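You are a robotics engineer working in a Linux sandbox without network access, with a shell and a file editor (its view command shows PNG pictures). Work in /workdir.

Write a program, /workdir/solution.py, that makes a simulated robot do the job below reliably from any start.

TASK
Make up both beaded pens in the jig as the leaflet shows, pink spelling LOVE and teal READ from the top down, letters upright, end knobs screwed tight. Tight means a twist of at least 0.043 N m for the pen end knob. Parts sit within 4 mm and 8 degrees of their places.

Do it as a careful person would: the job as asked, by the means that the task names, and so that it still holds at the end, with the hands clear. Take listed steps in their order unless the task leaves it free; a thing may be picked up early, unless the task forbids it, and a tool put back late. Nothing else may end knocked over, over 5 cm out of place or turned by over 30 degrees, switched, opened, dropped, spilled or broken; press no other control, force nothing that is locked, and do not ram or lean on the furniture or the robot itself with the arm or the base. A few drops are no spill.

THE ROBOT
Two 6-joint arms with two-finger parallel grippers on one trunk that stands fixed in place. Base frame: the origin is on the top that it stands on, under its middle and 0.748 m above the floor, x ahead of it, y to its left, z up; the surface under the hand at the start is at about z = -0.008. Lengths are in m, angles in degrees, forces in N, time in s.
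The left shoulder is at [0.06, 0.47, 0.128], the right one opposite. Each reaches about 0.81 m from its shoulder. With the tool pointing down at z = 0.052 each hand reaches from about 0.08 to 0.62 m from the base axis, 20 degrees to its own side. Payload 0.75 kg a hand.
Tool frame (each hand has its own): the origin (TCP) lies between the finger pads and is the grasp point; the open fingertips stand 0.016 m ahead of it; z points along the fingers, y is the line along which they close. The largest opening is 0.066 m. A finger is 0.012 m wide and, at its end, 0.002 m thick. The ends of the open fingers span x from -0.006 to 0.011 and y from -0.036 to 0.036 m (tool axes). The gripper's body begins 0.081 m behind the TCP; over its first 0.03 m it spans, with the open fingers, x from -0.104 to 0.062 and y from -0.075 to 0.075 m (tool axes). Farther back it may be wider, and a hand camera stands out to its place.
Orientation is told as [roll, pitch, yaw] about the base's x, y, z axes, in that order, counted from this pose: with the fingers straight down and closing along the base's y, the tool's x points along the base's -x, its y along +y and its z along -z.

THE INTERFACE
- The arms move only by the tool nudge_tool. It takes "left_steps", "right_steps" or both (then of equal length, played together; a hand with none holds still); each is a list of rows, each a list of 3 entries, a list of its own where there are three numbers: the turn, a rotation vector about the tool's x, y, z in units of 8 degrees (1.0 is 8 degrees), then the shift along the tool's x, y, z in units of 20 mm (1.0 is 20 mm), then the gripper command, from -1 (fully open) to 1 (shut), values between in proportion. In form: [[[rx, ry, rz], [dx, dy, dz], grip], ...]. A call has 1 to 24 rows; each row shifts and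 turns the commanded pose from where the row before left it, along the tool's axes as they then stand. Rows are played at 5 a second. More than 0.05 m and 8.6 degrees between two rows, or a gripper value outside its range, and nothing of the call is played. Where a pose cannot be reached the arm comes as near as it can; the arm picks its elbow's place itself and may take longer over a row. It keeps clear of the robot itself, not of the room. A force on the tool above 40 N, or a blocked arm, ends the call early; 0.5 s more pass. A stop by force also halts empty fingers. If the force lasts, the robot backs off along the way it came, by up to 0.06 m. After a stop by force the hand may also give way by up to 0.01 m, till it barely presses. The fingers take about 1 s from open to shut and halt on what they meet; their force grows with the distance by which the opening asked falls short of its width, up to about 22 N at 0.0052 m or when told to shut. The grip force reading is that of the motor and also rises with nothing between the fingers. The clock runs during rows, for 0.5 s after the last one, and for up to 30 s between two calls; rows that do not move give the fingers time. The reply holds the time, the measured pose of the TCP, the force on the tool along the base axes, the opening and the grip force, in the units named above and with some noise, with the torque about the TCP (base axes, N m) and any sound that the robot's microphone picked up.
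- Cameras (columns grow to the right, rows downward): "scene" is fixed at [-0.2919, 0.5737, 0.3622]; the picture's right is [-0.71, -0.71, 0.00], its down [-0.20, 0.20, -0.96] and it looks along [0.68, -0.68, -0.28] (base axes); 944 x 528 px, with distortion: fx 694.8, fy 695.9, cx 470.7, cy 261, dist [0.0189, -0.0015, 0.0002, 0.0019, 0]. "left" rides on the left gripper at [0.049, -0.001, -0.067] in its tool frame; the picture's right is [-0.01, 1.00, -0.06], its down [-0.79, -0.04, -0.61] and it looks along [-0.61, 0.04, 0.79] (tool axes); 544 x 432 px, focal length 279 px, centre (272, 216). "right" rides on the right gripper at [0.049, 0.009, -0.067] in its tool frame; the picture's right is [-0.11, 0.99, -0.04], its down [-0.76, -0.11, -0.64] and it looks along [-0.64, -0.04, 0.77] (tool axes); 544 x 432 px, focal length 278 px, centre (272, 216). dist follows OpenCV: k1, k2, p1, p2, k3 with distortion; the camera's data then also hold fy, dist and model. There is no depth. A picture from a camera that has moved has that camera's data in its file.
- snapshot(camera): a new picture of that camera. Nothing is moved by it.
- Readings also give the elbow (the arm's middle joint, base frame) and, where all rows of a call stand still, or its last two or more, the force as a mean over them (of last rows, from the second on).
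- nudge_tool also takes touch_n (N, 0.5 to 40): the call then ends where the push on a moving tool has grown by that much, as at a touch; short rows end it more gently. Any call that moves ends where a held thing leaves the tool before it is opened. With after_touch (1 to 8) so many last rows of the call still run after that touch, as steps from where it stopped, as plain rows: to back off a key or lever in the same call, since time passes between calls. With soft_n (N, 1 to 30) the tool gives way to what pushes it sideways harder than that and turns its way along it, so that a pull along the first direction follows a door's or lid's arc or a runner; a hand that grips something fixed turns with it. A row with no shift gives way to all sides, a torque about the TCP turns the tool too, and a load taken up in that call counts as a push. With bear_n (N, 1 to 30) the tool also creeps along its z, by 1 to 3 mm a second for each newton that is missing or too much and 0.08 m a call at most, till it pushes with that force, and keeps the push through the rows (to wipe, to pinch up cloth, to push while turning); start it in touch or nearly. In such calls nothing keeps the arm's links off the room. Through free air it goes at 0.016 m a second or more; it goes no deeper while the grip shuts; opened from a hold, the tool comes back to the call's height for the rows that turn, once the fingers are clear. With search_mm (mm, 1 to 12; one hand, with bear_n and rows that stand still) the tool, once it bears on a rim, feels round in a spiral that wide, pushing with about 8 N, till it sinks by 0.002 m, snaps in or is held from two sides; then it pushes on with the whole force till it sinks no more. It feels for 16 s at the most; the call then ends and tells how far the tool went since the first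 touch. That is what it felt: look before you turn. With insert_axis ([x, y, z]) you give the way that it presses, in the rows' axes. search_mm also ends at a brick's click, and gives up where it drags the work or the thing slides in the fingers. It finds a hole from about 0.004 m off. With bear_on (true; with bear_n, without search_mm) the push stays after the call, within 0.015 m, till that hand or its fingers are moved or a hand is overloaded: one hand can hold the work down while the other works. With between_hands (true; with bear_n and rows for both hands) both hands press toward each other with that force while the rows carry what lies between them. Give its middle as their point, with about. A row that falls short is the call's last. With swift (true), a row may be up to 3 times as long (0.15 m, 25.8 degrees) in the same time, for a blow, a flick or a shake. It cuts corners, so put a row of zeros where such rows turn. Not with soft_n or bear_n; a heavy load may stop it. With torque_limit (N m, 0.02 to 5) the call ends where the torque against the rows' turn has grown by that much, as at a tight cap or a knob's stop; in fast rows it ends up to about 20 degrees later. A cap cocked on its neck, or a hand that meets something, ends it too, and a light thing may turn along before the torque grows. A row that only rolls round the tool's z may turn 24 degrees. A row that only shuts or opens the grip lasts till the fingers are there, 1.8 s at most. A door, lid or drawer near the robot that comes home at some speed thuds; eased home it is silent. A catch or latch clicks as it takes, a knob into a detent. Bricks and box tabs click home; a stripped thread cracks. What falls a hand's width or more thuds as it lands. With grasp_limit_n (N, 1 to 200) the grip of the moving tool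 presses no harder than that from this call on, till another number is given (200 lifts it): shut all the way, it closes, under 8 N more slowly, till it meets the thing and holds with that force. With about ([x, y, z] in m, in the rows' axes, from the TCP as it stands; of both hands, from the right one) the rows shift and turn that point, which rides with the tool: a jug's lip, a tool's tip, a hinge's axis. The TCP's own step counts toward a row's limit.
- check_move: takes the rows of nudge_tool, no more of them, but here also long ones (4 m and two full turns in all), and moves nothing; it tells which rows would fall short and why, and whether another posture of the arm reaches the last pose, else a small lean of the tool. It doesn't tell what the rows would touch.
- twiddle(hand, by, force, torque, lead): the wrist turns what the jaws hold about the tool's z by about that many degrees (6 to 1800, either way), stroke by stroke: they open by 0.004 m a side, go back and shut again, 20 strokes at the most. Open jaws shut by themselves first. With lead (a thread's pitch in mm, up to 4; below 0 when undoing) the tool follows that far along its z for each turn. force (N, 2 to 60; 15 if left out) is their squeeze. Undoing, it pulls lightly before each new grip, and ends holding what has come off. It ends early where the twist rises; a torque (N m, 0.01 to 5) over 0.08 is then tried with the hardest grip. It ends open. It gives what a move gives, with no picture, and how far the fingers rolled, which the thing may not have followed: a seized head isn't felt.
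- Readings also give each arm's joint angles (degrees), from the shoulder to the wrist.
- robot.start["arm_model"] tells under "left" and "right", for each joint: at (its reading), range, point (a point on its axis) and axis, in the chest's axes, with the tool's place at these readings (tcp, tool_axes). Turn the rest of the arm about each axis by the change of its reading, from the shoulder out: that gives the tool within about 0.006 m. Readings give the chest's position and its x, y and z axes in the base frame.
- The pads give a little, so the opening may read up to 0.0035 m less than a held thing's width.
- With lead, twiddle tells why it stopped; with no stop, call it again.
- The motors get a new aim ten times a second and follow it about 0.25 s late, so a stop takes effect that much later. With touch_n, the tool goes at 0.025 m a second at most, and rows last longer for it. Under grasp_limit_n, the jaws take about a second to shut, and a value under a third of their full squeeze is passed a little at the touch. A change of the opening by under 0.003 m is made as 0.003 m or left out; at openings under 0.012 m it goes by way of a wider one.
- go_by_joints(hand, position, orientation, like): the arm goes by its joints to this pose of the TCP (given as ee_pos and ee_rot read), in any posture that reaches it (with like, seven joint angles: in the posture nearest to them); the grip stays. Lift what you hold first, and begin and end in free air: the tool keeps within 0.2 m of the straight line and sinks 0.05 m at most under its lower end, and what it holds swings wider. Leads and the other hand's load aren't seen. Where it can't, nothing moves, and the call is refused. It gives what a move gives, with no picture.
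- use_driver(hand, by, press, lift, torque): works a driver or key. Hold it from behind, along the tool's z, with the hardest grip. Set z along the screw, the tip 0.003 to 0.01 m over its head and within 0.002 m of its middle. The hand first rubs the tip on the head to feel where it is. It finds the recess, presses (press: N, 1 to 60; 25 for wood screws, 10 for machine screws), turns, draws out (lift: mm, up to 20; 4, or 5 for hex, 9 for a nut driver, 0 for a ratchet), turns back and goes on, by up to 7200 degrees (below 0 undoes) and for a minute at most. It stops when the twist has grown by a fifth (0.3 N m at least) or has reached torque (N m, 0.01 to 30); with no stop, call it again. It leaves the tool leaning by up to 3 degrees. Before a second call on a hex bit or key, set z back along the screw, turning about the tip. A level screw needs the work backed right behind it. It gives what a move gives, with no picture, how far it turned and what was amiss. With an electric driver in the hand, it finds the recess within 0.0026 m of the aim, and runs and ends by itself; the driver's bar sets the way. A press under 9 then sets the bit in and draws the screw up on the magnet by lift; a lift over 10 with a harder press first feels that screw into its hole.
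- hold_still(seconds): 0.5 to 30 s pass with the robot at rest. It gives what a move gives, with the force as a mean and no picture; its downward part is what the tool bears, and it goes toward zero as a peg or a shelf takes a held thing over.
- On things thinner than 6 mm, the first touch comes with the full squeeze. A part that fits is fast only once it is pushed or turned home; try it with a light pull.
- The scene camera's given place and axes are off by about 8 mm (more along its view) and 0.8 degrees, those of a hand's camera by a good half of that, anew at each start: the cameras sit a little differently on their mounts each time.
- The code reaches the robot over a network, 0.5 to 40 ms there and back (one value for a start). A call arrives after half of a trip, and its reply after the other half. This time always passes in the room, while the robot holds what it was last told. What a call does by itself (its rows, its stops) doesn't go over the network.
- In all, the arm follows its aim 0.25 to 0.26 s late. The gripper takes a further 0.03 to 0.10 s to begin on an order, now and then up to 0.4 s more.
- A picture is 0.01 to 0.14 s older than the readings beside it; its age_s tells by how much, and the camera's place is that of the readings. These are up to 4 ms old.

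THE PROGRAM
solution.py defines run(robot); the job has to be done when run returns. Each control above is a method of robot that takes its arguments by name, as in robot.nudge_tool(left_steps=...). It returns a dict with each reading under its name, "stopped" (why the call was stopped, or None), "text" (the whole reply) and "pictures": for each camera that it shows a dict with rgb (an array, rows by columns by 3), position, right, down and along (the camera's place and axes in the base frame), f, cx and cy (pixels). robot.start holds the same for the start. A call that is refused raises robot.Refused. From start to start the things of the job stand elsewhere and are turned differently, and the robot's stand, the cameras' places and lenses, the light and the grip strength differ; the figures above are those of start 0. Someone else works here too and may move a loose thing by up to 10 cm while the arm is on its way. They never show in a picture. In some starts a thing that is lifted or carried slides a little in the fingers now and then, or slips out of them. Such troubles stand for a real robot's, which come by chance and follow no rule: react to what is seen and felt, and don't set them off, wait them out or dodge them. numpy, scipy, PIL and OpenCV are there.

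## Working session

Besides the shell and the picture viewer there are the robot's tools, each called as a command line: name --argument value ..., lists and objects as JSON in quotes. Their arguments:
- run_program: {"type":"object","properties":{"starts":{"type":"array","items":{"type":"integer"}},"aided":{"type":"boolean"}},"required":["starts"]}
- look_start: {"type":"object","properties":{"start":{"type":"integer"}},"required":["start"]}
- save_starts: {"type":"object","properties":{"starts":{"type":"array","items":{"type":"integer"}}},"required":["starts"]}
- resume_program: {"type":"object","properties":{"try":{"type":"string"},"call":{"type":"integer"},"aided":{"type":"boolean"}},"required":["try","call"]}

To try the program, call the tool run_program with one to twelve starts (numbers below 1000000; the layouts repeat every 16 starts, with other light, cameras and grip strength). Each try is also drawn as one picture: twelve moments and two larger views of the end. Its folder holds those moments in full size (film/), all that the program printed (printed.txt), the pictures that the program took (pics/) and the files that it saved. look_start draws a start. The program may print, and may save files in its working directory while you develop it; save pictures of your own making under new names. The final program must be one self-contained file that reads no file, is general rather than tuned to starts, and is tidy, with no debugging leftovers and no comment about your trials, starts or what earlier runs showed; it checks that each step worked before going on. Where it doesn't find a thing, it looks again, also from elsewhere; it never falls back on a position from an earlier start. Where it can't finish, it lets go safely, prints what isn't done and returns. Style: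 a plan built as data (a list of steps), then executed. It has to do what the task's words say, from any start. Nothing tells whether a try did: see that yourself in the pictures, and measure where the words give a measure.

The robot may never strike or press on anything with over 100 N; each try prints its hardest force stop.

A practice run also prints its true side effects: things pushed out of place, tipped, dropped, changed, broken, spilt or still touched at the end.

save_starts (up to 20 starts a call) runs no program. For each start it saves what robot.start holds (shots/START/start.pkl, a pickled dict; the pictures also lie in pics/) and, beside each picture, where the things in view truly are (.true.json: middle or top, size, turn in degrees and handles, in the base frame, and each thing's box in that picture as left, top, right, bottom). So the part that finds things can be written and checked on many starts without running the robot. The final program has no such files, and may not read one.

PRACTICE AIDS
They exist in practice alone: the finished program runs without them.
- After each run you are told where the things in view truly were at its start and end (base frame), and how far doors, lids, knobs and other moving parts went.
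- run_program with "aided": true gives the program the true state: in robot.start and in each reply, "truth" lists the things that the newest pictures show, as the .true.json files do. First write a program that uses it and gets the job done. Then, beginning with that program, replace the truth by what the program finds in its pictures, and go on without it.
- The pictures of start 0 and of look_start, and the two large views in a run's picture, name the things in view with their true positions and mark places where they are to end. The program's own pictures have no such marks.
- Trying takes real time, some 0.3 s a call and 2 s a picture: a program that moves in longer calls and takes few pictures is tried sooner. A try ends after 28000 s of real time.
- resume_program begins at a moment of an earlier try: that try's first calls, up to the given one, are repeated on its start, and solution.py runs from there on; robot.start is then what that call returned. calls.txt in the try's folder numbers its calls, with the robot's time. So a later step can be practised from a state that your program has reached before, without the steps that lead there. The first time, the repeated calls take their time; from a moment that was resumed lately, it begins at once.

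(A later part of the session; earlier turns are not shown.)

```bash
cd /workdir; mkdir -p src; cat > src/kin0.py <<'E'
import numpy as np, pickle, time
from scipy.spatial.transform import Rotation as Rot
np.set_printoptions(suppress=True,linewidth=200)
A=np.array
R0=np.diag([-1.,1,-1])
def Rrpy(r): return Rot.from_euler('xyz',r,degrees=True).as_matrix()@R0
def rx(a): c,s=np.cos(a),np.sin(a); return A([[1,0,0],[0,c,-s],[0,s,c]])
def ry(a): c,s=np.cos(a),np.sin(a); return A([[c,0,s],[0,1,0],[-s,0,c]])
def rz(a): c,s=np.cos(a),np.sin(a); return A([[c,-s,0],[s,c,0],[0,0,1]])
def T(R,p):
    M=np.eye(4);M[:3,:3]=R;M[:3,3]=p;return M
UP=A([.05955,0,.3]);FORE=.3;HAND=.1997
def fk(h,q,full=False):
    s=-1 if h=='left' else 1
    S=A([.06,-s*.47,.128])
    R1=rz(s*q[0]);R2=R1@ry(q[1]);E=S+R2@UP;R3=R2@ry(q[2]);W=E+R3[:,2]*FORE
    R4=R3@rz(s*q[3]);R5=R4@ry(q[4]);R6=R5@rz(s*q[5]);P=W+R6[:,2]*HAND
    if full:
        ax=A([s*R1[:,2],R1[:,1],R1[:,1],s*R3[:,2],R4[:,1],s*R5[:,2]]);pt=A([S,S,E,W,W,W])
        return T(R6,P),ax,pt
    return T(R6,P)
def jac(h,q):
    M,ax,pt=fk(h,q,True)
    return np.vstack([np.cross(ax,M[:3,3]-pt).T,ax.T])
def ik(h,M,q):
    q=q.copy()
    for i in range(50):
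        F=fk(h,q);e=np.r_[M[:3,3]-F[:3,3],Rot.from_matrix(M[:3,:3]@F[:3,:3].T).as_rotvec()]
        d=np.linalg.solve(jac(h,q),e);q+=d*min(1,.3/(abs(d).max()+1e-12))
        if abs(d).max()<1e-8:break
    return q
def rq(r,h):
    q=np.radians(np.delete(r[h+'_joint angles'],2))
    return q
def rpose(r,h): return T(Rrpy(r[h+'_ee_rot']),r[h+'_ee_pos'])
def rqf(r,h):
    q=rq(r,h);F,ax,pt=fk(h,q,True);M=rpose(r,h);J=jac(h,q)
    Je=np.zeros((3,6));Je[:,:2]=np.cross(ax[:2],pt[2]-pt[:2]).T
    w=1/np.radians(.1)
    Aa=np.vstack([J[:3]/1e-4,J[3:]*w,np.eye(6)*w,Je/1e-4])
    b=np.r_[(M[:3,3]-F[:3,3])/1e-4,Rot.from_matrix(M[:3,:3]@F[:3,:3].T).as_rotvec()*w,np.zeros(6),(A(r[h+'_elbow'])-pt[2])/1e-4]
    d=np.linalg.lstsq(Aa,b,rcond=None)[0]
    rqf.res=b-Aa@d
    return q+d
class Bot:
    def __init__(s,robot):
        s.robot=robot;s.r=robot.start;s.aim={h:rpose(s.r,h) for h in('left','right')};s.log=[];s.g={'left':-1,'right':-1}
        s.rec('start',s.r)
    def rec(s,kind,r):
        d={k:v for k,v in s.r.items() if k not in('pictures','text')}
        d['pictures']={a:dict(b) for a,b in r.get('pictures',{}).items()};d['kind']=kind;d['aim']={h:m.copy() for h,m in s.aim.items()}
        if 'truth' in r:d['truth']=r['truth']
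        s.log.append(d)
    def play(s,h,Ms,**kw):
        rows=[]
        for M in Ms:
            D=np.linalg.inv(s.aim[h])@M
            rows.append([list(np.degrees(Rot.from_matrix(D[:3,:3]).as_rotvec())/8),list(D[:3,3]/.02),s.g[h]]);s.aim[h]=M
        for i in range(0,len(rows),24):
            s.r=s.robot.nudge_tool(**{h+'_steps':rows[i:i+24]},**kw)
            if s.r['stopped']:print('STOP',s.r['stopped']);s.aim[h]=rpose(s.r,h);break
        s.rec(h,s.r)
    def move(s,h,M,step=.03,nmin=1,**kw):
        a=s.aim[h];rv=Rot.from_matrix(a[:3,:3].T@M[:3,:3]).as_rotvec();d=M[:3,3]-a[:3,3]
        n=int(max(nmin,np.ceil(np.linalg.norm(d)/step),np.ceil(np.degrees(np.linalg.norm(rv))/8)))
        s.play(h,[T(a[:3,:3]@Rot.from_rotvec(rv*i/n).as_matrix(),a[:3,3]+d*i/n) for i in range(1,n+1)],**kw)
    def grip(s,h,g,**kw):
        s.g[h]=g;s.play(h,[s.aim[h]],**kw)
    def snap(s,c):
        r=s.robot.snapshot(camera=c);s.rec('snap',r);return r['pictures'][c]
    def save(s): pickle.dump(s.log,open('log.pkl','wb'))
E
cat > src/t1.py <<'E'
def run(robot):
    b=Bot(robot);rng=np.random.default_rng(0)
    for h,o,s in(('left','right',1),('right','left',-1)):
        b.move(o,T(Rrpy([0,0,0]),[.3,-s*.4,.25]))
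        for i in range(22):
            R=rz(np.radians(rng.uniform(-50,50)))@Rrpy([rng.uniform(-15,15),rng.uniform(-15,10),0])
            z=rng.uniform(.08,.2)
            v=R@A([-.15,0,1]);p=A([.335,.01,.02])+v*(z-.02)/v[2]
            p[0]=min(p[0],.38)
            b.move(h,T(R,p));b.move(h,T(R,p));b.snap(h)
        b.move(h,T(Rrpy([0,0,0]),[.33,.01,.17]))
        q=ik(h,b.aim[h],rq(b.r,h))
        for rep in range(2):
          for sg in (1,-1):
            for i in range(10):
                q=q+np.radians(sg*.3)*A([1,1,-1,1,1,1])
                b.play(h,[fk(h,q)]*2)
                if rep==0:b.snap(h)
        for g in(-1,-.5,0,.3,.55,1,-1):
            b.grip(h,g);b.snap(h)
    b.save()
E
cat src/kin0.py src/t1.py > solution.py
```

```text
(no output)
```

run_program --starts '[3]' --aided true

```text
start 3: the program ran to its end; ended at 206 s after 284 calls; force stops 0; side effects: none; picture: runs/005_start3/film.png
truly, at the start (base frame, m): pink pen barrel middle [0.251, 0.244, 0.012], turned 82.0 degrees; white letter bead middle [0.322, -0.133, 0.001], turned -158.0 degrees; purple letter bead middle [0.361, 0.133, 0.001], turned -132.0 degrees; orange letter bead middle [0.422, -0.179, 0.001], turned 169.0 degrees; red letter bead middle [0.446, -0.059, 0.001], turned 126.0 degrees; teal pen barrel middle [0.296, 0.222, 0.012], turned 67.0 degrees; green letter bead middle [0.37, -0.159, 0.001], turned 126.0 degrees; yellow letter bead middle [0.522, -0.216, 0.001], turned 26.0 degrees; white letter bead middle [0.4, -0.079, 0.001], turned 18.0 degrees; blue letter bead middle [0.305, 0.123, 0.001], turned -104.0 degrees; pen end knob middle [0.407, 0.107, 0.002], turned -91.0 degrees; pen end knob middle [0.068, 0.193, 0.002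], turned -32.0 degrees; pen rest middle [0.284, 0.253, 0.001], turned -110.0 degrees; leaflet middle [0.594, 0.099, 0.126], turned -84.0 degrees; flower type block middle [0.256, 0.438, 0.005], turned -100.0 degrees; letter b type block middle [0.312, 0.47, 0.005], turned -101.0 degrees
truly, at the end (base frame, m): pink pen barrel middle [0.251, 0.244, 0.012], turned 82.0 degrees; white letter bead middle [0.322, -0.133, 0.001], turned -158.0 degrees; purple letter bead middle [0.361, 0.133, 0.001], turned -132.0 degrees; orange letter bead middle [0.422, -0.179, 0.001], turned 169.0 degrees; red letter bead middle [0.446, -0.059, 0.001], turned 126.0 degrees; teal pen barrel middle [0.296, 0.222, 0.012], turned 67.0 degrees; green letter bead middle [0.37, -0.159, 0.001], turned 126.0 degrees; yellow letter bead middle [0.522, -0.216, 0.001], turned 26.0 degrees; white letter bead middle [0.4, -0.079, 0.001], turned 18.0 degrees; blue letter bead middle [0.305, 0.123, 0.001], turned -104.0 degrees; pen end knob middle [0.407, 0.107, 0.002], turned -91.0 degrees; pen end knob middle [0.068, 0.193, 0.002], turned -32.0 degrees; letter b type block middle [0.312, 0.47, 0.005], turned -101.0 degrees; flower type block middle [0.256, 0.438, 0.005], turned -100.0 degrees; letter e type block middle [0.377, 0.536, 0.005], turned -126.0 degrees; letter s type block middle [0.245, 0.52, 0.006], turned -41.0 degrees
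```

```bash
cd /workdir; cat > tools/a1.py <<'E'
import sys;sys.path.insert(0,'src')
from kin0 import *
L=pickle.load(open(sys.argv[1]+'/log.pkl','rb'))
h='left'
E=[d for d in L if d['kind']==h]
for d in E[1:12]+E[44:86]:
    q=rqf(d,h);qa=ik(h,d['aim'][h],q);tau=jac(h,q).T@np.r_[d[h+'_ft_force'],d[h+'_wrist_torque']]
    print(np.round(np.degrees(q),2),np.round(np.degrees(qa-q),2),np.round(tau,2),round(abs(rqf.res).max(),1))
E
python3 tools/a1.py $(ls -d runs/* | tail -1)
```

```text
[ 66.16  28.98  77.69 -13.75  64.67  83.89] [ 0.14  0.57 -0.73 -0.02  0.04  0.21] [-0.37  0.25  0.95 -0.07  0.71 -0.02] 5.2
[ 63.1   56.16  15.94  -4.95 112.14  85.74] [-1.99 -0.7  -0.    5.63  8.82  6.92] [ 0.36 -0.05  0.18  0.1   0.35 -0.  ] 3.2
[ 63.09  56.15  15.59  -4.94 112.13  85.72] [-1.99 -0.52 -0.    5.63  9.01  6.94] [ 0.25 -0.19 -0.07  0.04  0.03 -0.03] 3.3
[61.62 48.6  46.52 -5.82 90.46 58.96] [ -1.23  15.94 -34.38   4.97  26.93   4.88] [ 0.22 -6.43 -3.2   0.01  0.2  -0.04] 3.7
[61.62 48.6  46.53 -5.82 90.45 58.91] [ -1.23  15.94 -34.38   4.97  26.95   4.93] [ 0.25 -6.62 -3.28  0.04  0.24 -0.02] 3.7
[58.96 23.18 93.68  0.4  42.74 86.63] [  0.5    1.39 -12.47   1.76  17.27   8.12] [ 0.1  -0.13 -1.29 -0.03 -0.74 -0.05] 3.5
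[58.81 23.   94.05  0.73 42.32 86.57] [  0.65   1.56 -12.84   1.43  17.69   8.18] [-0.15  0.16 -1.1  -0.06 -0.67 -0.01] 1.8
[ 66.41  32.81  67.82 -12.39  74.15  98.9 ] [ -1.34  11.6  -27.59   5.21  23.87   1.73] [-0.3  -0.26  0.63 -0.03  0.63  0.  ] 3.7
[ 66.25  32.84  67.66 -12.18  74.35  98.87] [ -1.18  11.57 -27.43   5.    23.67   1.75] [ 0.12  0.22  0.95  0.14  0.63 -0.01] 3.2
[52.39 26.74 74.03  8.69 73.93 -4.23] [ -0.25   6.88 -19.27   2.7   18.42   9.77] [-0.05  0.56  0.42 -0.06  0.01  0.  ] 1.5
[52.38 26.74 74.02  8.78 73.97 -4.29] [ -0.24   6.88 -19.26   2.61  18.39   9.83] [-0.05  0.04  0.25 -0.08  0.09  0.02] 1.3
[60.83 27.74 70.59 -4.75 74.51 53.15] [ -1.24  11.94 -29.65   4.75  24.86   6.44] [ 0.21  0.52 -0.91  0.06 -0.92 -0.01] 3.6
[61.24 27.64 71.07 -4.87 74.07 53.64] [ -1.35  12.34 -30.42   5.17  25.6    6.25] [-0.04  0.07 -1.18 -0.08 -0.94  0.01] 2.5
[61.62 27.68 71.01 -4.92 74.3  53.99] [ -1.44  12.6  -30.66   5.52  25.67   6.2 ] [ 0.15  0.35  0.23  0.05 -0.02 -0.02] 3.9
[61.8  27.67 71.01 -4.49 74.44 54.17] [ -1.32  12.91 -30.96   5.39  25.83   6.32] [ 0.02  0.24 -0.19 -0.05 -0.24 -0.01] 1.6
[62.26 27.65 70.79 -4.24 75.14 54.42] [ -1.47  13.24 -31.04   5.44  25.44   6.36] [-0.52 -0.11 -0.08 -0.23  0.05 -0.01] 2.5
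[62.41 27.65 70.52 -3.75 75.59 54.49] [ -1.33  13.53 -31.08   5.25  25.28   6.6 ] [-0.12  0.45  0.72 -0.02  0.35  0.03] 2.6
[62.83 27.67 70.49 -3.63 75.7  54.78] [ -1.44  13.81 -31.35   5.43  25.48   6.6 ] [ 0.45  0.15  0.7   0.2   0.43 -0.03] 2.1
[63.13 27.64 70.5  -3.51 75.68 54.87] [ -1.44  14.14 -31.65   5.61  25.79   6.82] [-0.09 -0.23  0.08 -0.07  0.19 -0.04] 1.5
[63.52 27.98 70.26 -3.5  76.1  55.18] [ -1.53  14.1  -31.71   5.9   25.67   6.81] [ 0.2   0.34  0.79  0.05  0.44 -0.02] 2.2
[63.93 28.03 70.14 -3.42 76.24 55.62] [ -1.64  14.35 -31.89   6.12  25.83   6.67] [ 0.21 -0.13  0.19  0.09  0.27  0.02] 1.5
[64.23 28.38 70.09 -3.17 76.53 55.91] [ -1.64  14.3  -32.14   6.17  25.84   6.68] [0.05 0.53 1.13 0.03 0.62 0.01] 4.7
[64.24 28.39 69.83 -3.12 76.53 55.9 ] [ -1.95  13.99 -31.58   5.82  25.54   6.39] [ 0.16 -0.72 -0.47  0.08  0.02  0.02] 5.0
[63.86 28.37 69.85 -3.06 76.39 55.5 ] [ -1.87  13.71 -31.3    5.46  25.38   6.49] [ 0.32 -0.56 -0.58  0.11 -0.15 -0.02] 1.3
[63.57 28.4  70.06 -3.45 75.92 55.3 ] [ -1.88  13.38 -31.21   5.55  25.55   6.39] [ 0.12 -0.04 -0.51  0.05 -0.32  0.01] 5.3
[63.18 28.46 69.96 -3.43 75.98 54.91] [ -1.79  13.03 -30.81   5.23  25.2    6.48] [-0.3   0.1  -0.18 -0.07 -0.22  0.04] 2.8
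[62.85 28.46 70.13 -3.53 75.69 54.66] [ -1.76  12.72 -30.69   5.03  25.18   6.43] [-0.03 -0.09 -0.62  0.03 -0.42  0.03] 2.6
[62.55 28.45 70.37 -3.82 75.28 54.44] [ -1.76  12.43 -30.62   5.02  25.29   6.35] [ 0.15 -0.35 -1.26  0.07 -0.82  0.01] 3.0
[62.24 28.52 70.27 -4.12 75.36 54.22] [ -1.76  12.07 -30.23   5.02  24.91   6.27] [-0.21  0.73  0.07 -0.01 -0.3   0.03] 1.3
[61.79 28.35 70.39 -4.19 75.04 53.85] [ -1.61  11.93 -30.05   4.79  24.93   6.34] [ 0.02  0.08 -0.61 -0.   -0.51 -0.01] 2.5
[61.58 27.98 70.58 -4.51 74.43 53.71] [ -1.69  12.01 -29.93   4.81  25.24   6.17] [ 0.22  0.04 -1.22  0.08 -0.96  0.01] 1.9
[61.3  28.02 70.48 -4.77 74.57 53.45] [ -1.71  11.66 -29.54   4.77  24.81   6.14] [ 0.44 -0.04 -0.76  0.19 -0.56  0.04] 1.6
[61.28 28.02 70.49 -4.84 74.48 53.45] [ -1.39  11.96 -29.85   5.14  25.19   6.44] [-0.49 -0.27 -1.18 -0.18 -0.77  0.04] 2.0
[61.56 27.99 70.67 -4.71 74.62 53.73] [ -1.37  12.3  -30.32   5.31  25.35   6.46] [ 0.24  0.73  0.45  0.11 -0.06 -0.01] 2.0
[61.92 28.03 70.56 -4.49 74.9  54.03] [ -1.43  12.55 -30.51   5.39  25.37   6.45] [-0.1   0.35  0.14 -0.04 -0.12 -0.02] 2.7
[62.26 28.01 70.62 -4.33 74.91 54.34] [ -1.47  12.87 -30.87   5.53  25.66   6.45] [ 0.05  0.17 -0.25  0.01 -0.3   0.01] 0.9
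[62.45 27.91 70.78 -3.9  74.87 54.54] [ -1.36  13.28 -31.33   5.4   26.     6.55] [ 0.13 -0.26 -0.27  0.   -0.17  0.01] 1.8
[62.87 27.99 70.64 -3.78 75.4  54.84] [ -1.48  13.49 -31.49   5.58  25.77   6.55] [ 0.04  0.52  0.82  0.01  0.36 -0.02] 1.0
[63.23 28.04 70.37 -3.75 75.74 55.01] [ -1.54  13.74 -31.52   5.85  25.73   6.68] [-0.01  0.07  1.09 -0.02  0.8  -0.01] 2.6
[63.56 27.95 70.5  -3.46 75.63 55.39] [ -1.57  14.13 -31.96   5.86  26.14   6.59] [ 0.11 -0.31 -0.24 -0.01 -0.06  0.01] 1.0
[63.92 28.16 70.22 -3.34 76.28 55.62] [ -1.63  14.23 -31.97   6.04  25.79   6.67] [ 0.11  0.05  0.83  0.03  0.61 -0.04] 4.0
[64.02 28.27 70.12 -2.75 76.37 55.51] [ -1.43  14.41 -32.17   5.75  26.     7.08] [ 0.01 -0.11  0.79 -0.01  0.66  0.  ] 1.1
[64.04 28.27 70.13 -3.03 76.35 55.55] [ -1.75  14.11 -31.88   5.73  25.72   6.74] [-0.09  0.22  0.84 -0.    0.56 -0.02] 0.8
[63.97 28.28 70.14 -3.14 76.17 55.48] [ -1.98  13.8  -31.59   5.54  25.6    6.51] [ 0.13  0.42  0.25  0.05  0.08 -0.02] 1.9
[63.64 28.24 70.19 -3.5  75.99 55.3 ] [ -1.95  13.55 -31.34   5.6   25.48   6.39] [ 0.09 -0.14 -0.04  0.05  0.08 -0.  ] 3.1
[63.16 28.34 70.11 -3.32 75.83 54.83] [ -1.77  13.15 -30.97   5.12  25.34   6.56] [ 0.32 -0.29 -1.19  0.11 -0.82  0.04] 2.4
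[62.8  28.26 70.51 -3.34 75.33 54.51] [ -1.71  12.93 -31.06   4.84  25.54   6.58] [ 0.15  0.7   0.7   0.09  0.23 -0.01] 1.1
[62.53 28.31 70.63 -3.75 75.11 54.33] [ -1.75  12.58 -30.88   4.95  25.46   6.46] [ 0.46 -0.41 -1.09  0.18 -0.66  0.03] 2.1
[62.16 28.26 70.66 -4.   75.02 54.07] [ -1.67  12.32 -30.61   4.9   25.25   6.42] [ 0.33  0.61 -0.55  0.13 -0.7  -0.  ] 1.5
[61.73 28.26 70.7  -4.07 74.74 53.66] [ -1.54  12.02 -30.35   4.67  25.23   6.53] [-0.07  0.45 -0.65 -0.05 -0.7  -0.01] 2.5
[61.53 27.93 70.71 -4.43 74.31 53.53] [ -1.64  12.05 -30.06   4.73  25.36   6.36] [ 0.26 -0.17 -1.32  0.06 -0.94 -0.01] 1.6
[61.28 27.63 70.86 -4.81 74.16 53.54] [ -1.69  12.05 -29.91   4.81  25.21   6.05] [ 0.67  0.32 -0.67  0.23 -0.69  0.01] 2.8
[61.28 27.63 70.86 -4.81 74.16 53.54] [ -1.69  12.05 -29.91   4.81  25.21   6.05] [ 0.42  0.28 -0.77  0.17 -0.78  0.01] 2.8
```

```bash
cd /workdir; cat >> src/kin0.py <<'E'
LIM=np.radians([[-175,175],[-104,70],[16,178],[-175,175],[-105,126],[-175,175]])
def aik(h,M):
    s=-1 if h=='left' else 1
    W=M[:3,3]-M[:3,2]*HAND-A([.06,-s*.47,.128])
    a1=np.arctan2(W[1],W[0]);r=np.hypot(W[0],W[1]);d=np.hypot(r,W[2]);U=np.linalg.norm(UP);b=np.arctan2(UP[0],UP[2])
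    c=(d*d-U*U-FORE**2)/(2*U*FORE)
    if abs(c)>1:return None
    e=np.arccos(c);q2=np.arctan2(r,W[2])-np.arctan2(FORE*np.sin(e),U+FORE*c)-b;q3=e+b
    N=(rz(a1)@ry(q2+q3)).T@M[:3,:3]
    q=A([s*a1,q2,q3,s*np.arctan2(N[1,2],N[0,2]),np.arccos(N[2,2]),s*np.arctan2(N[2,1],-N[2,0])])
    return q if (q>LIM[:,0]).all() and (q<LIM[:,1]).all() else None
E
cat > src/t1.py <<'E'
def run(robot):
    b=Bot(robot);rng=np.random.default_rng(0)
    for h,o,s in(('left','right',1),('right','left',-1)):
        b.move(o,T(Rrpy([0,0,0]),[.3,-s*.4,.25]))
        i=0
        while i<22:
            R=rz(np.radians(rng.uniform(-60,60)-s*25))@Rrpy([rng.uniform(-15,15),rng.uniform(-30,10),0])
            z=rng.uniform(.09,.2)
            v=R@A([-.25,0,1]);p=A([.335,.01,.02])+v*(z-.02)/v[2]
            if p[0]>.38 or p[0]<.17 or aik(h,T(R,p)) is None: continue
            i+=1
            b.move(h,T(R,p));b.move(h,T(R,p));b.snap(h)
        b.move(h,T(rz(-s*1.)@Rrpy([0,-20,0]),[.29,.01+s*.06,.17]))
        q=ik(h,b.aim[h],rq(b.r,h))
        for rep in range(2):
          for sg in (1,-1):
            for i in range(12):
                q=q+np.radians(sg*.2)*A([1,1,-1,1,1,1])
                b.play(h,[fk(h,q)]*2)
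                if rep==0:b.snap(h)
    b.save()
E
cat src/kin0.py src/t1.py > solution.py; sed -i 's/E\[1:12\]+E\[44:86\]/E[1:24:2]+E[44:93]/' tools/a1.py
```

```text
(no output)
```

run_program --starts '[3]' --aided true

```text
start 3: the program ran to its end; ended at 215 s after 280 calls; force stops 0; side effects: none; picture: runs/006_start3/film.png
truly, at the start (base frame, m): pink pen barrel middle [0.251, 0.244, 0.012], turned 82.0 degrees; white letter bead middle [0.322, -0.133, 0.001], turned -158.0 degrees; purple letter bead middle [0.361, 0.133, 0.001], turned -132.0 degrees; orange letter bead middle [0.422, -0.179, 0.001], turned 169.0 degrees; red letter bead middle [0.446, -0.059, 0.001], turned 126.0 degrees; teal pen barrel middle [0.296, 0.222, 0.012], turned 67.0 degrees; green letter bead middle [0.37, -0.159, 0.001], turned 126.0 degrees; yellow letter bead middle [0.522, -0.216, 0.001], turned 26.0 degrees; white letter bead middle [0.4, -0.079, 0.001], turned 18.0 degrees; blue letter bead middle [0.305, 0.123, 0.001], turned -104.0 degrees; pen end knob middle [0.407, 0.107, 0.002], turned -91.0 degrees; pen end knob middle [0.068, 0.193, 0.002], turned -32.0 degrees; pen rest middle [0.284, 0.253, 0.001], turned -110.0 degrees; leaflet middle [0.594, 0.099, 0.126], turned -84.0 degrees; flower type block middle [0.256, 0.438, 0.005], turned -100.0 degrees; letter b type block middle [0.312, 0.47, 0.005], turned -101.0 degrees
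truly, at the end (base frame, m): pink pen barrel middle [0.251, 0.244, 0.012], turned 82.0 degrees; white letter bead middle [0.322, -0.133, 0.001], turned -158.0 degrees; purple letter bead middle [0.361, 0.133, 0.001], turned -132.0 degrees; orange letter bead middle [0.422, -0.179, 0.001], turned 169.0 degrees; red letter bead middle [0.446, -0.059, 0.001], turned 126.0 degrees; teal pen barrel middle [0.296, 0.222, 0.012], turned 67.0 degrees; green letter bead middle [0.37, -0.159, 0.001], turned 126.0 degrees; yellow letter bead middle [0.522, -0.216, 0.001], turned 26.0 degrees; white letter bead middle [0.4, -0.079, 0.001], turned 18.0 degrees; blue letter bead middle [0.305, 0.123, 0.001], turned -104.0 degrees; pen end knob middle [0.407, 0.107, 0.002], turned -91.0 degrees; pen end knob middle [0.068, 0.193, 0.002], turned -32.0 degrees; flower type block middle [0.256, 0.438, 0.005], turned -100.0 degrees; letter b type block middle [0.312, 0.47, 0.005], turned -101.0 degrees; letter i type block middle [0.187, 0.446, 0.006], turned -94.0 degrees; letter s type block middle [0.245, 0.52, 0.006], turned -41.0 degrees
```

```bash
cd /workdir; python3 tools/a1.py $(ls -d runs/* | tail -1)
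```

```text
[ 72.99  17.32  97.4  -29.7   49.17  79.49] [ 0.08  0.5   0.27 -0.04 -0.25  0.01] [-0.23 -0.38 -0.3  -0.16  0.06 -0.03] 4.2
[ 64.38  52.95  32.14  -7.98 105.74  43.04] [-0.15 -0.87  2.11  0.27 -1.13 -0.11] [-0.39  0.95  1.46 -0.07  1.21  0.05] 1.5
[60.63 24.09 81.58  2.06 61.72 77.26] [-0.19 -1.21  0.64  0.26 -0.68  0.09] [ 0.05  0.   -1.03  0.03 -0.7   0.  ] 3.7
[ 73.88  37.72  52.25 -18.25  91.71  91.69] [-0.24  0.18  0.18  0.3  -0.1   0.53] [-0.51  0.44  1.31  0.03  1.03 -0.02] 3.1
[ 49.71  34.15  52.92  11.33  96.04 -31.1 ] [ 0.12  0.03  0.22 -0.04 -0.16 -0.14] [ 0.26  0.06  1.02 -0.    0.9   0.03] 2.2
[ 55.76  42.22  30.98   9.85 110.79  47.92] [ 0.04  0.28 -0.    0.24  0.03  0.27] [ 0.29  0.81  1.16  0.08  0.9  -0.  ] 3.3
[64.53 40.32 48.69 -4.11 94.89 61.21] [-0.18 -1.17  0.51 -0.2  -0.44  0.27] [-0.37 -0.66 -1.27 -0.18 -0.88 -0.02] 2.5
[62.28 22.09 81.67 -6.3  67.78 -4.4 ] [-0.3  -0.99  0.02  0.31 -0.16 -0.06] [ 0.53  0.08 -1.08  0.12 -0.8  -0.01] 4.3
[61.79 23.8  76.18 -0.96 72.02 44.72] [-0.2   0.2  -0.01  0.3  -0.38  0.32] [ 0.2  -0.17  0.12  0.06  0.22 -0.01] 5.5
[ 76.74  15.7   87.19 -23.56  70.42  47.37] [ 0.12 -1.11  0.17 -0.01  0.24  0.11] [ 0.31  0.07 -0.83  0.01 -0.7   0.02] 2.4
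[ 64.37  31.72  65.63 -10.38  82.27  -9.39] [-0.17  0.46 -0.67  0.22  0.3  -0.16] [-0.15  0.14  1.2   0.08  0.93  0.  ] 1.2
[ 70.61  24.18  84.01 -18.77  60.74  96.29] [ 0.19 -1.35  0.32 -0.05 -0.06  0.28] [-0.03  0.5  -0.9  -0.1  -0.78  0.01] 2.7
[60.81  8.76 93.3  -2.   59.07  3.99] [-0.22 -1.06  0.48  0.68 -0.5  -0.2 ] [ 0.05  0.16 -1.06 -0.02 -0.76  0.01] 5.3
[60.82  8.71 93.54 -1.28 58.72  3.9 ] [-0.03 -0.81  0.04  0.17  0.05  0.08] [ 0.06  0.24 -0.58  0.01 -0.43 -0.01] 3.8
[60.82  8.71 93.54 -1.09 58.71  3.9 ] [ 0.17 -0.61 -0.16  0.17  0.26  0.29] [ 0.23  0.67  0.01  0.09 -0.32  0.02] 3.8
[60.98  8.7  93.52 -0.97 58.79  4.09] [ 0.21 -0.4  -0.35  0.25  0.38  0.29] [-0.29  0.25 -0.43 -0.12 -0.4  -0.03] 3.6
[61.25  8.76 93.01 -1.02 59.65  4.43] [ 0.13 -0.26 -0.04  0.5  -0.29  0.16] [-0.32  0.59  1.1  -0.17  0.49 -0.03] 5.7
[61.37  8.76 93.02 -0.48 59.66  4.53] [ 0.22 -0.06 -0.25  0.16 -0.09  0.25] [0.33 0.38 0.58 0.14 0.25 0.03] 5.7
[61.5   8.76 92.64 -0.3  59.94  4.6 ] [ 0.29  0.13 -0.07  0.18 -0.18  0.38] [ 0.19  0.46  1.31  0.05  0.66 -0.02] 5.8
[61.84  8.67 92.83 -0.4  59.82  5.04] [ 0.14  0.42 -0.46  0.48  0.15  0.14] [0.16 0.38 0.7  0.09 0.35 0.02] 4.1
[61.98  8.86 92.55 -0.08 60.11  5.07] [ 0.21  0.44 -0.37  0.36  0.06  0.31] [ 0.27  0.44  1.22  0.04  0.61 -0.04] 3.5
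[62.17  9.12 92.37  0.11 60.15  5.31] [ 0.22  0.38 -0.4   0.37  0.22  0.27] [-0.08  0.09  0.84 -0.04  0.49  0.01] 2.6
[62.26  9.15 92.34  0.64 60.27  5.47] [ 0.33  0.55 -0.56  0.04  0.3   0.31] [-0.15  0.17  0.84 -0.06  0.45 -0.01] 3.3
[62.68  9.49 91.91  0.59 60.67  5.94] [ 0.11  0.41 -0.34  0.29  0.1   0.04] [-0.31  0.01  0.85 -0.14  0.52 -0.01] 2.5
[62.8   9.64 91.89  0.99 60.73  6.1 ] [ 0.19  0.45 -0.52  0.09  0.24  0.08] [-0.09  0.33  1.11 -0.05  0.56  0.01] 3.2
[62.8   9.65 91.88  0.57 60.69  6.2 ] [-0.01  0.25 -0.3   0.31  0.08 -0.22] [ 0.16  0.38  1.04  0.07  0.56 -0.01] 3.3
[62.8   9.65 91.87  0.57 60.63  6.2 ] [-0.21  0.05 -0.1   0.11 -0.06 -0.42] [-0.09 -0.16 -0.16 -0.04  0.03 -0.01] 3.3
[62.7   9.65 91.87 -0.11 60.64  6.03] [-0.31 -0.15  0.1   0.59 -0.27 -0.44] [ 0.03 -0.46 -0.64 -0.02 -0.19 -0.03] 3.3
[62.32  9.73 91.72  0.08 60.81  5.6 ] [-0.13 -0.43  0.45  0.2  -0.64 -0.22] [ 0.09 -0.23 -0.36 -0.01 -0.15 -0.03] 3.8
[62.32  9.73 91.78 -0.32 60.56  5.6 ] [-0.34 -0.63  0.6   0.4  -0.59 -0.42] [-0.03 -0.31 -0.83  0.01 -0.41 -0.  ] 3.8
[62.01  9.6  91.98 -0.42 60.27  5.33] [-0.22 -0.7   0.6   0.31 -0.5  -0.34] [-0.03  0.15 -0.03 -0.01 -0.06  0.02] 2.3
[61.74  9.68 92.38 -0.56 59.68  5.04] [-0.16 -0.98  0.39  0.24 -0.12 -0.26] [-0.23  0.21 -0.64 -0.03 -0.55  0.02] 3.4
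[61.53  9.67 92.58 -0.68 59.5   4.77] [-0.14 -1.17  0.4   0.16 -0.13 -0.18] [ 0.47  0.5  -0.69  0.16 -0.61 -0.01] 1.6
[61.27  9.34 92.98 -0.9  59.08  4.46] [-0.09 -1.05  0.19  0.18  0.09 -0.08] [ 0.29  0.11 -0.81  0.17 -0.54  0.04] 2.5
[61.19  9.05 93.21 -1.01 58.94  4.44] [-0.2  -0.96  0.16  0.09  0.02 -0.26] [-0.25 -0.4  -1.29 -0.09 -0.68  0.02] 0.9
[61.04  8.9  93.24 -1.63 59.04  4.19] [-0.25 -1.    0.34  0.51 -0.27 -0.21] [ 0.16 -0.06 -1.22  0.02 -0.74 -0.  ] 2.8
[60.8   8.75 93.37 -1.56 58.97  3.91] [-0.21 -1.05  0.4   0.24 -0.4  -0.13] [-0.11 -0.15 -0.86 -0.08 -0.54 -0.  ] 2.5
[60.8   8.75 93.39 -1.57 58.97  3.91] [-0.01 -0.85  0.19  0.45 -0.21  0.07] [-0.07 -0.14 -1.27 -0.03 -0.77  0.01] 2.5
[60.83  8.76 93.4  -1.48 58.92  4.  ] [ 0.16 -0.66 -0.02  0.56  0.04  0.18] [-0.27  0.09 -0.25 -0.14 -0.2  -0.02] 2.4
[61.    8.76 93.32 -0.94 59.22  4.09] [ 0.19 -0.46 -0.15  0.22 -0.05  0.29] [ 0.1   0.22  0.44  0.01  0.14 -0.01] 3.3
[61.42  8.79 93.24 -1.14 59.34  4.54] [-0.03 -0.29 -0.27  0.63  0.03  0.04] [-0.34  0.66  0.71 -0.11  0.19 -0.  ] 5.8
[61.43  8.79 93.25 -0.55 59.42  4.63] [ 0.16 -0.1  -0.47  0.23  0.15  0.15] [-0.22  0.68  0.91 -0.11  0.29 -0.  ] 5.7
[61.61  8.79 92.66 -0.44 60.01  4.89] [ 0.18  0.1  -0.08  0.32 -0.24  0.1 ] [-0.03  0.16  0.6  -0.04  0.28 -0.01] 5.7
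[62.03  8.7  92.71 -0.47 59.9   5.34] [-0.04  0.4  -0.34  0.55  0.07 -0.16] [-0.37  0.13  1.01 -0.14  0.61  0.01] 4.6
[62.08  8.89 92.61 -0.04 60.06  5.35] [ 0.11  0.41 -0.44  0.32  0.1   0.03] [-0.02  0.35  0.99 -0.04  0.48 -0.02] 3.0
[62.35  9.06 92.45 -0.08 60.12  5.64] [ 0.04  0.44 -0.48  0.56  0.25 -0.06] [0.1  0.23 1.04 0.03 0.55 0.01] 1.6
[62.63  9.28 92.23  0.05 60.54  5.95] [-0.04  0.41 -0.45  0.63  0.03 -0.17] [-0.    0.08  0.57 -0.04  0.4  -0.02] 5.6
[62.86  9.42 92.13  0.11 60.5   6.14] [-0.07  0.48 -0.56  0.77  0.27 -0.16] [-0.31  0.85  1.31 -0.2   0.55 -0.06] 2.1
[62.8   9.7  91.94  0.74 60.61  6.16] [ 0.18  0.4  -0.57  0.34  0.35  0.02] [-0.07 -0.08  0.55 -0.03  0.36 -0.  ] 4.2
[62.8   9.69 91.94  0.86 60.69  6.08] [-0.01  0.21 -0.37  0.02  0.07 -0.1 ] [ 0.29  0.07  0.67  0.05  0.36 -0.03] 4.1
[62.67  9.69 91.88  0.76 60.71  5.9 ] [-0.08  0.01 -0.11 -0.08 -0.15 -0.12] [ 0.    0.16 -0.01 -0.04 -0.01 -0.03] 3.9
[62.5   9.69 91.93  0.46 60.31  5.74] [-0.12 -0.19  0.04  0.02  0.05 -0.15] [-0.11 -0.19 -0.57 -0.03 -0.3   0.02] 4.0
[62.43  9.74 91.88 -0.12 60.35  5.65] [-0.25 -0.44  0.3   0.4  -0.18 -0.27] [-0.2  -0.06 -0.32 -0.09 -0.17 -0.02] 4.0
[62.14  9.74 91.86 -0.19 60.35  5.33] [-0.16 -0.64  0.51  0.27 -0.38 -0.15] [-0.07  0.03 -0.36 -0.02 -0.28 -0.01] 4.0
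[62.12  9.74 92.23 -0.48 60.21  5.25] [-0.34 -0.84  0.35  0.36 -0.44 -0.27] [ 0.06  0.18 -0.74  0.01 -0.54 -0.  ] 3.9
[61.71  9.67 92.28 -0.34 60.02  4.77] [-0.12 -0.97  0.5   0.03 -0.46  0.01] [-0.18 -0.21 -1.2  -0.07 -0.7   0.02] 2.7
[61.58  9.43 92.76 -0.78 59.42  4.57] [-0.19 -0.94  0.22  0.26 -0.06  0.01] [ 0.14 -0.05 -0.92  0.08 -0.57  0.01] 3.8
[61.36  9.24 92.89 -0.83 59.43  4.48] [-0.17 -0.94  0.28  0.11 -0.27 -0.09] [ 0.25  0.35 -0.7   0.1  -0.57  0.03] 4.6
[61.19  8.91 93.32 -0.9  58.88  4.27] [-0.2  -0.81  0.05 -0.02  0.09 -0.09] [-0.17  0.26 -0.82 -0.04 -0.58  0.02] 2.7
[60.79  8.77 93.36 -0.93 58.93  3.89] [-0.   -0.87  0.21 -0.19 -0.16  0.09] [ 0.13  0.42 -0.52  0.04 -0.47 -0.01] 3.2
[60.77  8.71 93.35 -1.66 58.97  3.88] [-0.18 -1.02  0.42  0.34 -0.41 -0.1 ] [ 0.1   0.52 -0.57  0.09 -0.55  0.04] 4.8
```

```bash
cd /workdir; cat > tools/a2.py <<'E'
import sys;sys.path.insert(0,'src')
from kin0 import *
import cv2
L=pickle.load(open('runs/006_start3/log.pkl','rb'))
h='left'
E=[d for d in L if d['kind']=='snap' and h in d['pictures']]
for d in E[18:34]:
    q=rqf(d,h);p=d['pictures'][h]
    C=T(np.c_[p['right'],p['down'],p['along']],p['position']);X=np.linalg.inv(rpose(d,h))@C
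    print(np.round(rqf.res,0).astype(int),d['chest position'],d['chest axes'][0],np.round(X[:3,3]*1000,2),np.round(np.degrees(Rot.from_matrix(X[:3,:3]).as_rotvec()),2))
ims=[cv2.resize(E[i]['pictures'][h]['rgb'][::-1,::-1,::-1][160:],None,fx=3,fy=3,interpolation=cv2.INTER_CUBIC) for i in (0,2)]
cv2.imwrite('v/a.png',np.vstack(ims))
E
python3 tools/a2.py
```

```text
[ 0  0  0  0  0  1  0  1 -1  1  1 -1 -1  1  0] [-0.0001, -0.0001, 0.1281] [1.0, 0.0, 0.0] [ 52.25  -2.77 -65.11] [-29.95 -22.09  87.15]
[ 1  1  0 -2  1  0 -1 -1  0  2  0  0 -3  0 -1] [-0.0001, -0.0001, 0.1281] [1.0, 0.0, 0.0] [ 51.87  -3.03 -65.37] [-29.91 -22.05  87.14]
[ 0  0  0 -1  0  0  0  0  1 -1 -1  0  0  2 -3] [-0.0001, -0.0001, 0.1281] [1.0, 0.0, 0.0] [ 52.09  -3.31 -65.53] [-30.01 -22.07  87.15]
[ 0 -1  0  1  0  0  0  1 -1 -1  1  0  1  1  0] [-0.0001, -0.0001, 0.1281] [1.0, 0.0, 0.0] [ 52.47  -2.98 -65.3 ] [-30.06 -22.08  87.13]
[ 0 -1  0  1  0  0  0  0  0  0  1  0  1  0  4] [-0.0001, -0.0001, 0.1281] [1.0, 0.0, 0.0] [ 52.38  -2.87 -64.99] [-29.97 -22.13  87.06]
[ 0 -1  0  1  0  0  0  0  0  0  1  0  1  0  4] [-0.0001, -0.0001, 0.1281] [1.0, 0.0, 0.0] [ 52.41  -2.84 -64.99] [-29.98 -22.11  87.07]
[-1  0  0  1 -1  0  0  0  0 -1  0  0  3  1  4] [-0.0001, -0.0001, 0.1281] [1.0, 0.0, 0.0] [ 52.25  -3.16 -65.04] [-29.98 -22.12  87.14]
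[ 0  1  0 -1  0  0 -1 -1  1  0 -1  0  0 -3  6] [-0.0001, -0.0001, 0.1281] [1.0, 0.0, 0.0] [ 52.18  -2.98 -65.04] [-30.   -22.06  87.15]
[ 0  0  0  0 -1  0  0 -1  1  0 -1  0  2 -2  6] [-0.0001, -0.0001, 0.1281] [1.0, 0.0, 0.0] [ 52.05  -2.93 -65.17] [-29.98 -22.16  87.14]
[-1  0  0  0 -2  0  0 -1  1 -1  0  0  4 -1  6] [-0.0001, -0.0001, 0.1281] [1.0, 0.0, 0.0] [ 52.35  -2.46 -65.09] [-29.92 -22.09  87.12]
[ 0  0  0 -1  0  0  0  0 -1  0  1  0  0 -1  4] [-0.0001, -0.0001, 0.1281] [1.0, 0.0, 0.0] [ 51.89  -3.24 -65.54] [-29.96 -22.06  87.13]
[ 1  0  0  0  1  0 -1  0  0  1  0 -1 -3 -1 -2] [-0.0001, -0.0001, 0.1281] [1.0, 0.0, 0.0] [ 52.03  -3.23 -65.19] [-29.98 -22.11  87.06]
[-1  0  0  0 -1  0  0  0  0 -1  0  0  3  0  1] [-0.0001, -0.0001, 0.1281] [1.0, 0.0, 0.0] [ 52.12  -2.86 -65.21] [-29.93 -22.11  87.15]
[ 0 -1 -1  2 -1  0  0  1  0 -1  1  0  3  2  2] [-0.0001, -0.0001, 0.1281] [1.0, 0.0, 0.0] [ 52.53  -2.87 -65.06] [-29.95 -22.17  87.12]
[-1  0  0  0 -1  0  0  0  0 -1  0  1  2  2 -2] [-0.0001, -0.0001, 0.1281] [1.0, 0.0, 0.0] [ 52.1   -2.96 -65.29] [-29.98 -22.08  87.13]
[ 0 -1  0  0  0  0  0  1  0 -1  1  0  2  0  3] [-0.0001, -0.0001, 0.1281] [1.0, 0.0, 0.0] [ 52.19  -3.01 -65.46] [-29.98 -22.11  87.09]
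```

View /workdir/v/a.png

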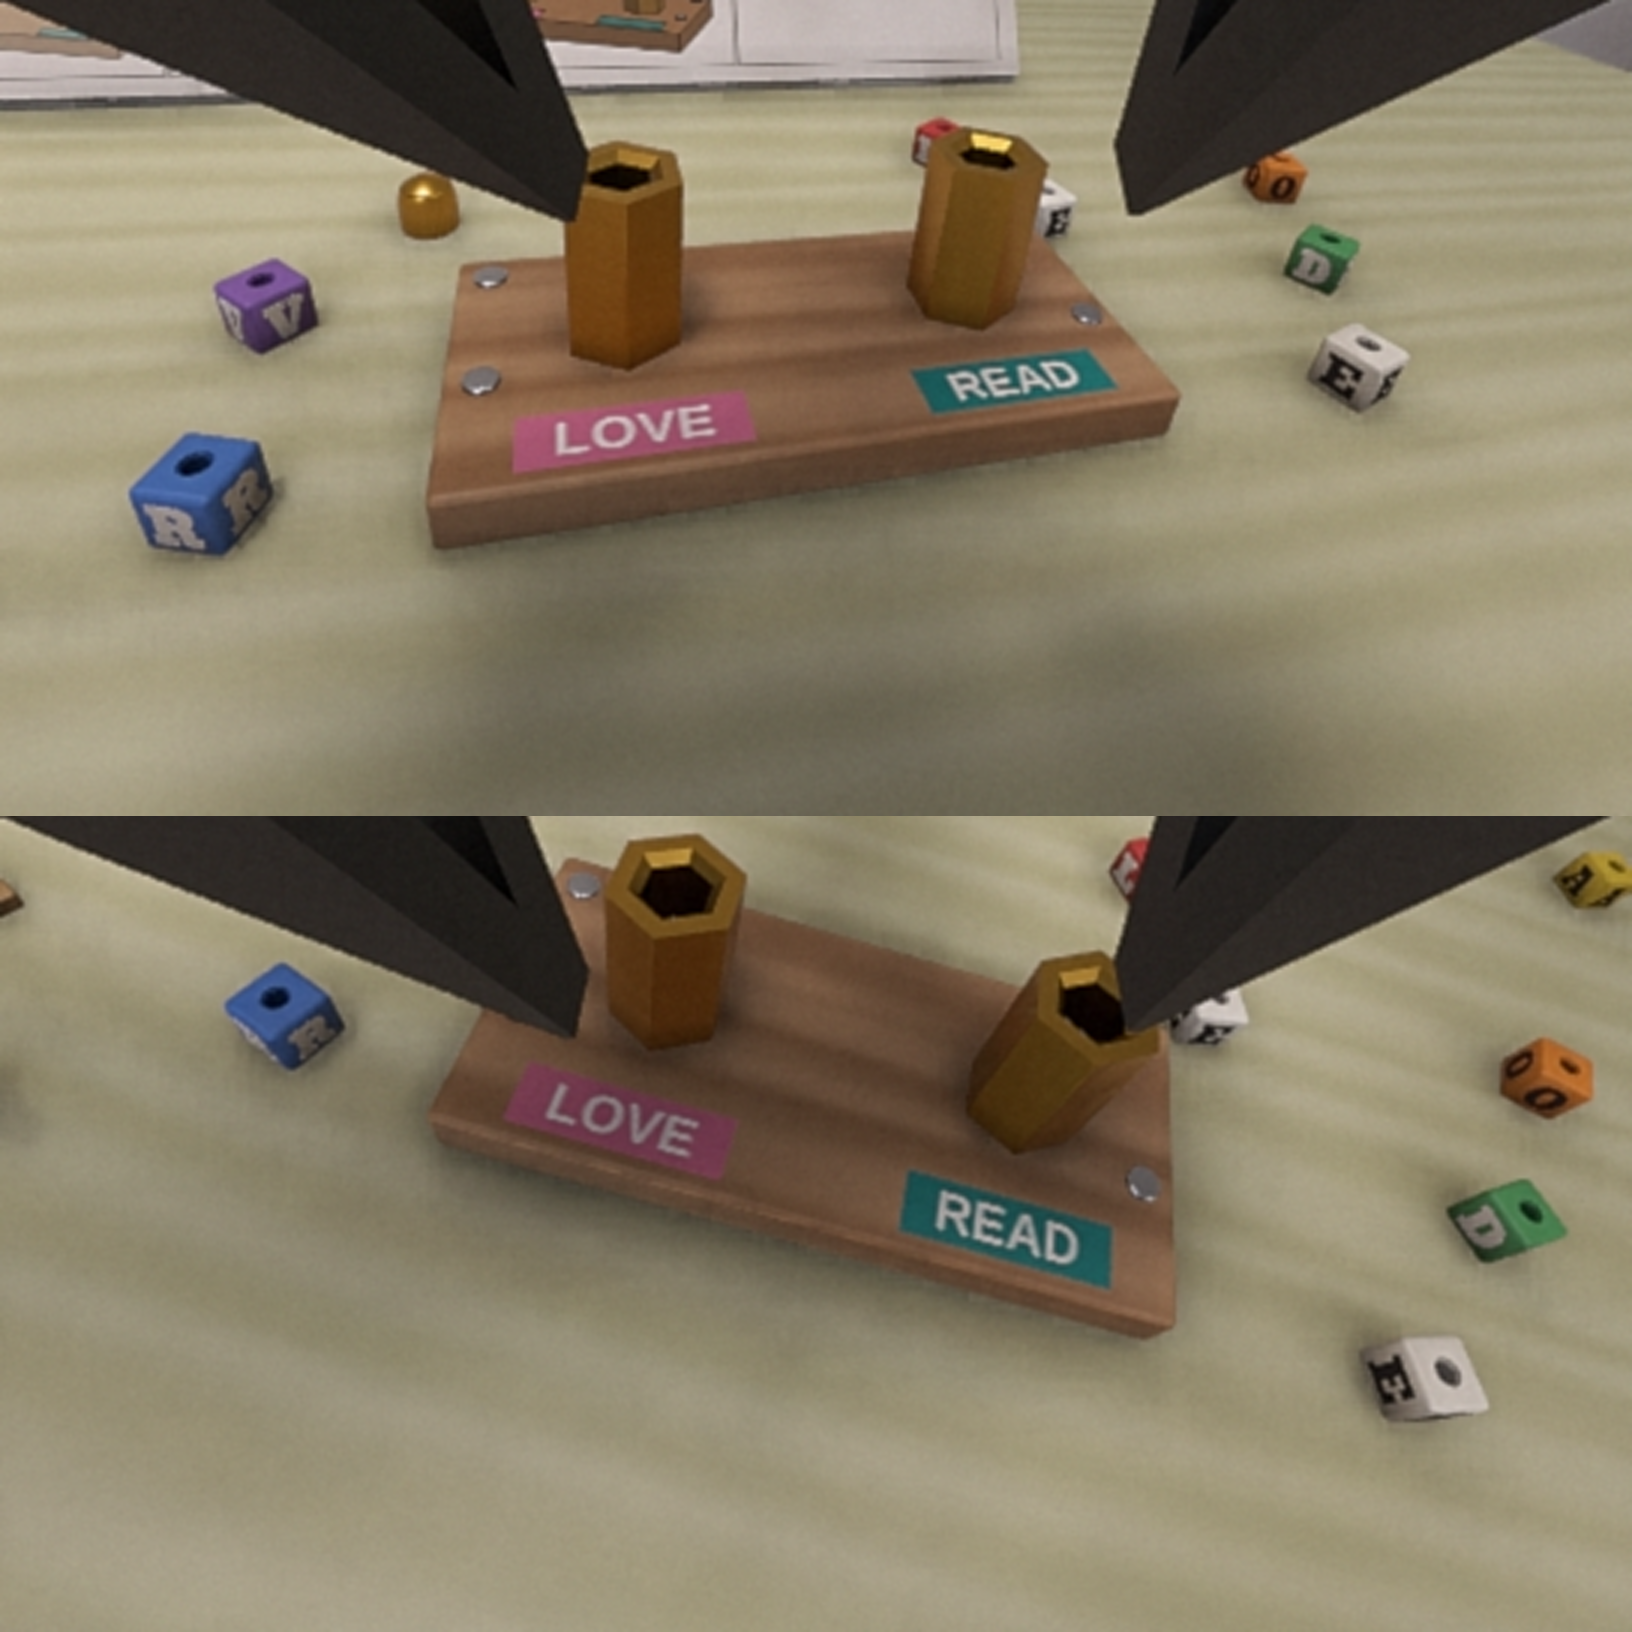

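```bash
cd /workdir; cat > tools/j1.py <<'E'
import sys;sys.path.insert(0,'src')
from kin0 import *
import cv2
from scipy.optimize import least_squares
L=pickle.load(open('runs/006_start3/log.pkl','rb'))
E=[d for d in L if d['kind']=='snap' and 'left' in d['pictures']]
def uv(X,Y,k): return A([543-((X+.5)/3-.5),431-((Y-816*k+.5)/3-.5+160)])
names='a xb xf b t l0 l1 lw ro H'.split()
g0=A([45,-45,25,75,12,-40,-25,20,13,50.])
def pts(g):
    a,xb,xf,b,t,l0,l1,lw,ro,H=g
    return dict(c1=[xb,b,t],c2=[xb,-b,t],c3=[xf,b,t],c1b=[xb,b,0],c2b=[xb,-b,0],p1=[l0,a+lw,t],p2=[l0,a-lw,t],p3=[l1,a-lw,t],p4=[l1,a+lw,t],t1=[l0,-a+lw,t],t2=[l0,-a-lw,t],t3=[l1,-a-lw,t],t4=[l1,-a+lw,t],s1=[0,a,H],s2=[0,-a,H],v1=[-ro,a,H],v1b=[-ro,a,t],v2b=[-ro,-a,t])
obs=[dict(c1=(427,497),c2=(1180,393),c3=(460,266),c1b=(433,549),c2b=(1168,433),p1=(513,472),p2=(757,440),p3=(748,391),p4=(514,419),t1=(931,414),t2=(1118,389),t3=(1087,349),t4=(911,369),s1=(624,171),s2=(988,154),v1=(625,205),v1b=(628,370),v2b=(977,329)),
dict(c1=(431,1112),c2=(1175,1326),c3=(567,858),p1=(502,1117),p2=(724,1179),p3=(738,1121),p4=(529,1063),t1=(900,1228),t2=(1110,1288),t3=(1111,1226),t4=(907,1169),s1=(676,886),v1=(724,930),v1b=(713,1042),v2b=(1019,1153))]
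beads=[{(.305,.123):(195,463),(.361,.133):(261,279),(.322,-.133):(1368,344),(.37,-.159):(1330,239)},{(.305,.123):(275,998),(.322,-.133):(1448,1372),(.37,-.159):(1531,1211),(.422,-.179):(1570,1065),(.522,-.216):(1617,864)}]
cams=[E[i]['pictures']['left'] for i in(0,2)]
def res(x):
    g=x[:10];J=T(rz(x[12]),[x[10],x[11],-.006]);r=[]
    for k,p in enumerate(cams):
        R=Rot.from_rotvec(x[13+6*k:16+6*k]).as_matrix()@np.c_[p['right'],p['down'],p['along']];c=p['position']+x[16+6*k:19+6*k]
        def pr(P): v=(P-c)@R;return v[:2]/v[2]*p['f']+[271.5,215.5]
        for n,o in obs[k].items(): r+=list(pr(J[:3,:3]@A(pts(g)[n])/1000+J[:3,3])-uv(*o,k))
        for n,o in beads[k].items(): r+=list(pr(A([*n,.009]))-uv(*o,k))
    return r
s=least_squares(res,np.r_[g0,.335,.01,0,np.zeros(12)],x_scale='jac')
print(dict(zip(names,np.round(s.x[:10],1))),s.x[10:13],np.std(s.fun));print(s.x[13:].reshape(4,3)*[[57.3],[1000],[57.3],[1000]])
E
python3 tools/j1.py
```

```text
{'a': np.float64(41.0), 'xb': np.float64(-39.6), 'xf': np.float64(30.4), 'b': np.float64(78.8), 't': np.float64(12.7), 'l0': np.float64(-36.2), 'l1': np.float64(-22.9), 'lw': np.float64(23.0), 'ro': np.float64(9.0), 'H': np.float64(54.3)} [0.34240665 0.00908198 0.09298633] 2.751389635425274
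[[ -2.16674563  -0.21026903  -1.88376747]
 [-16.26838854  -0.57715077   4.04679588]
 [ -4.42473947   0.95812581  -1.01054066]
 [ -5.82754065   5.76726825  11.11117692]]
```

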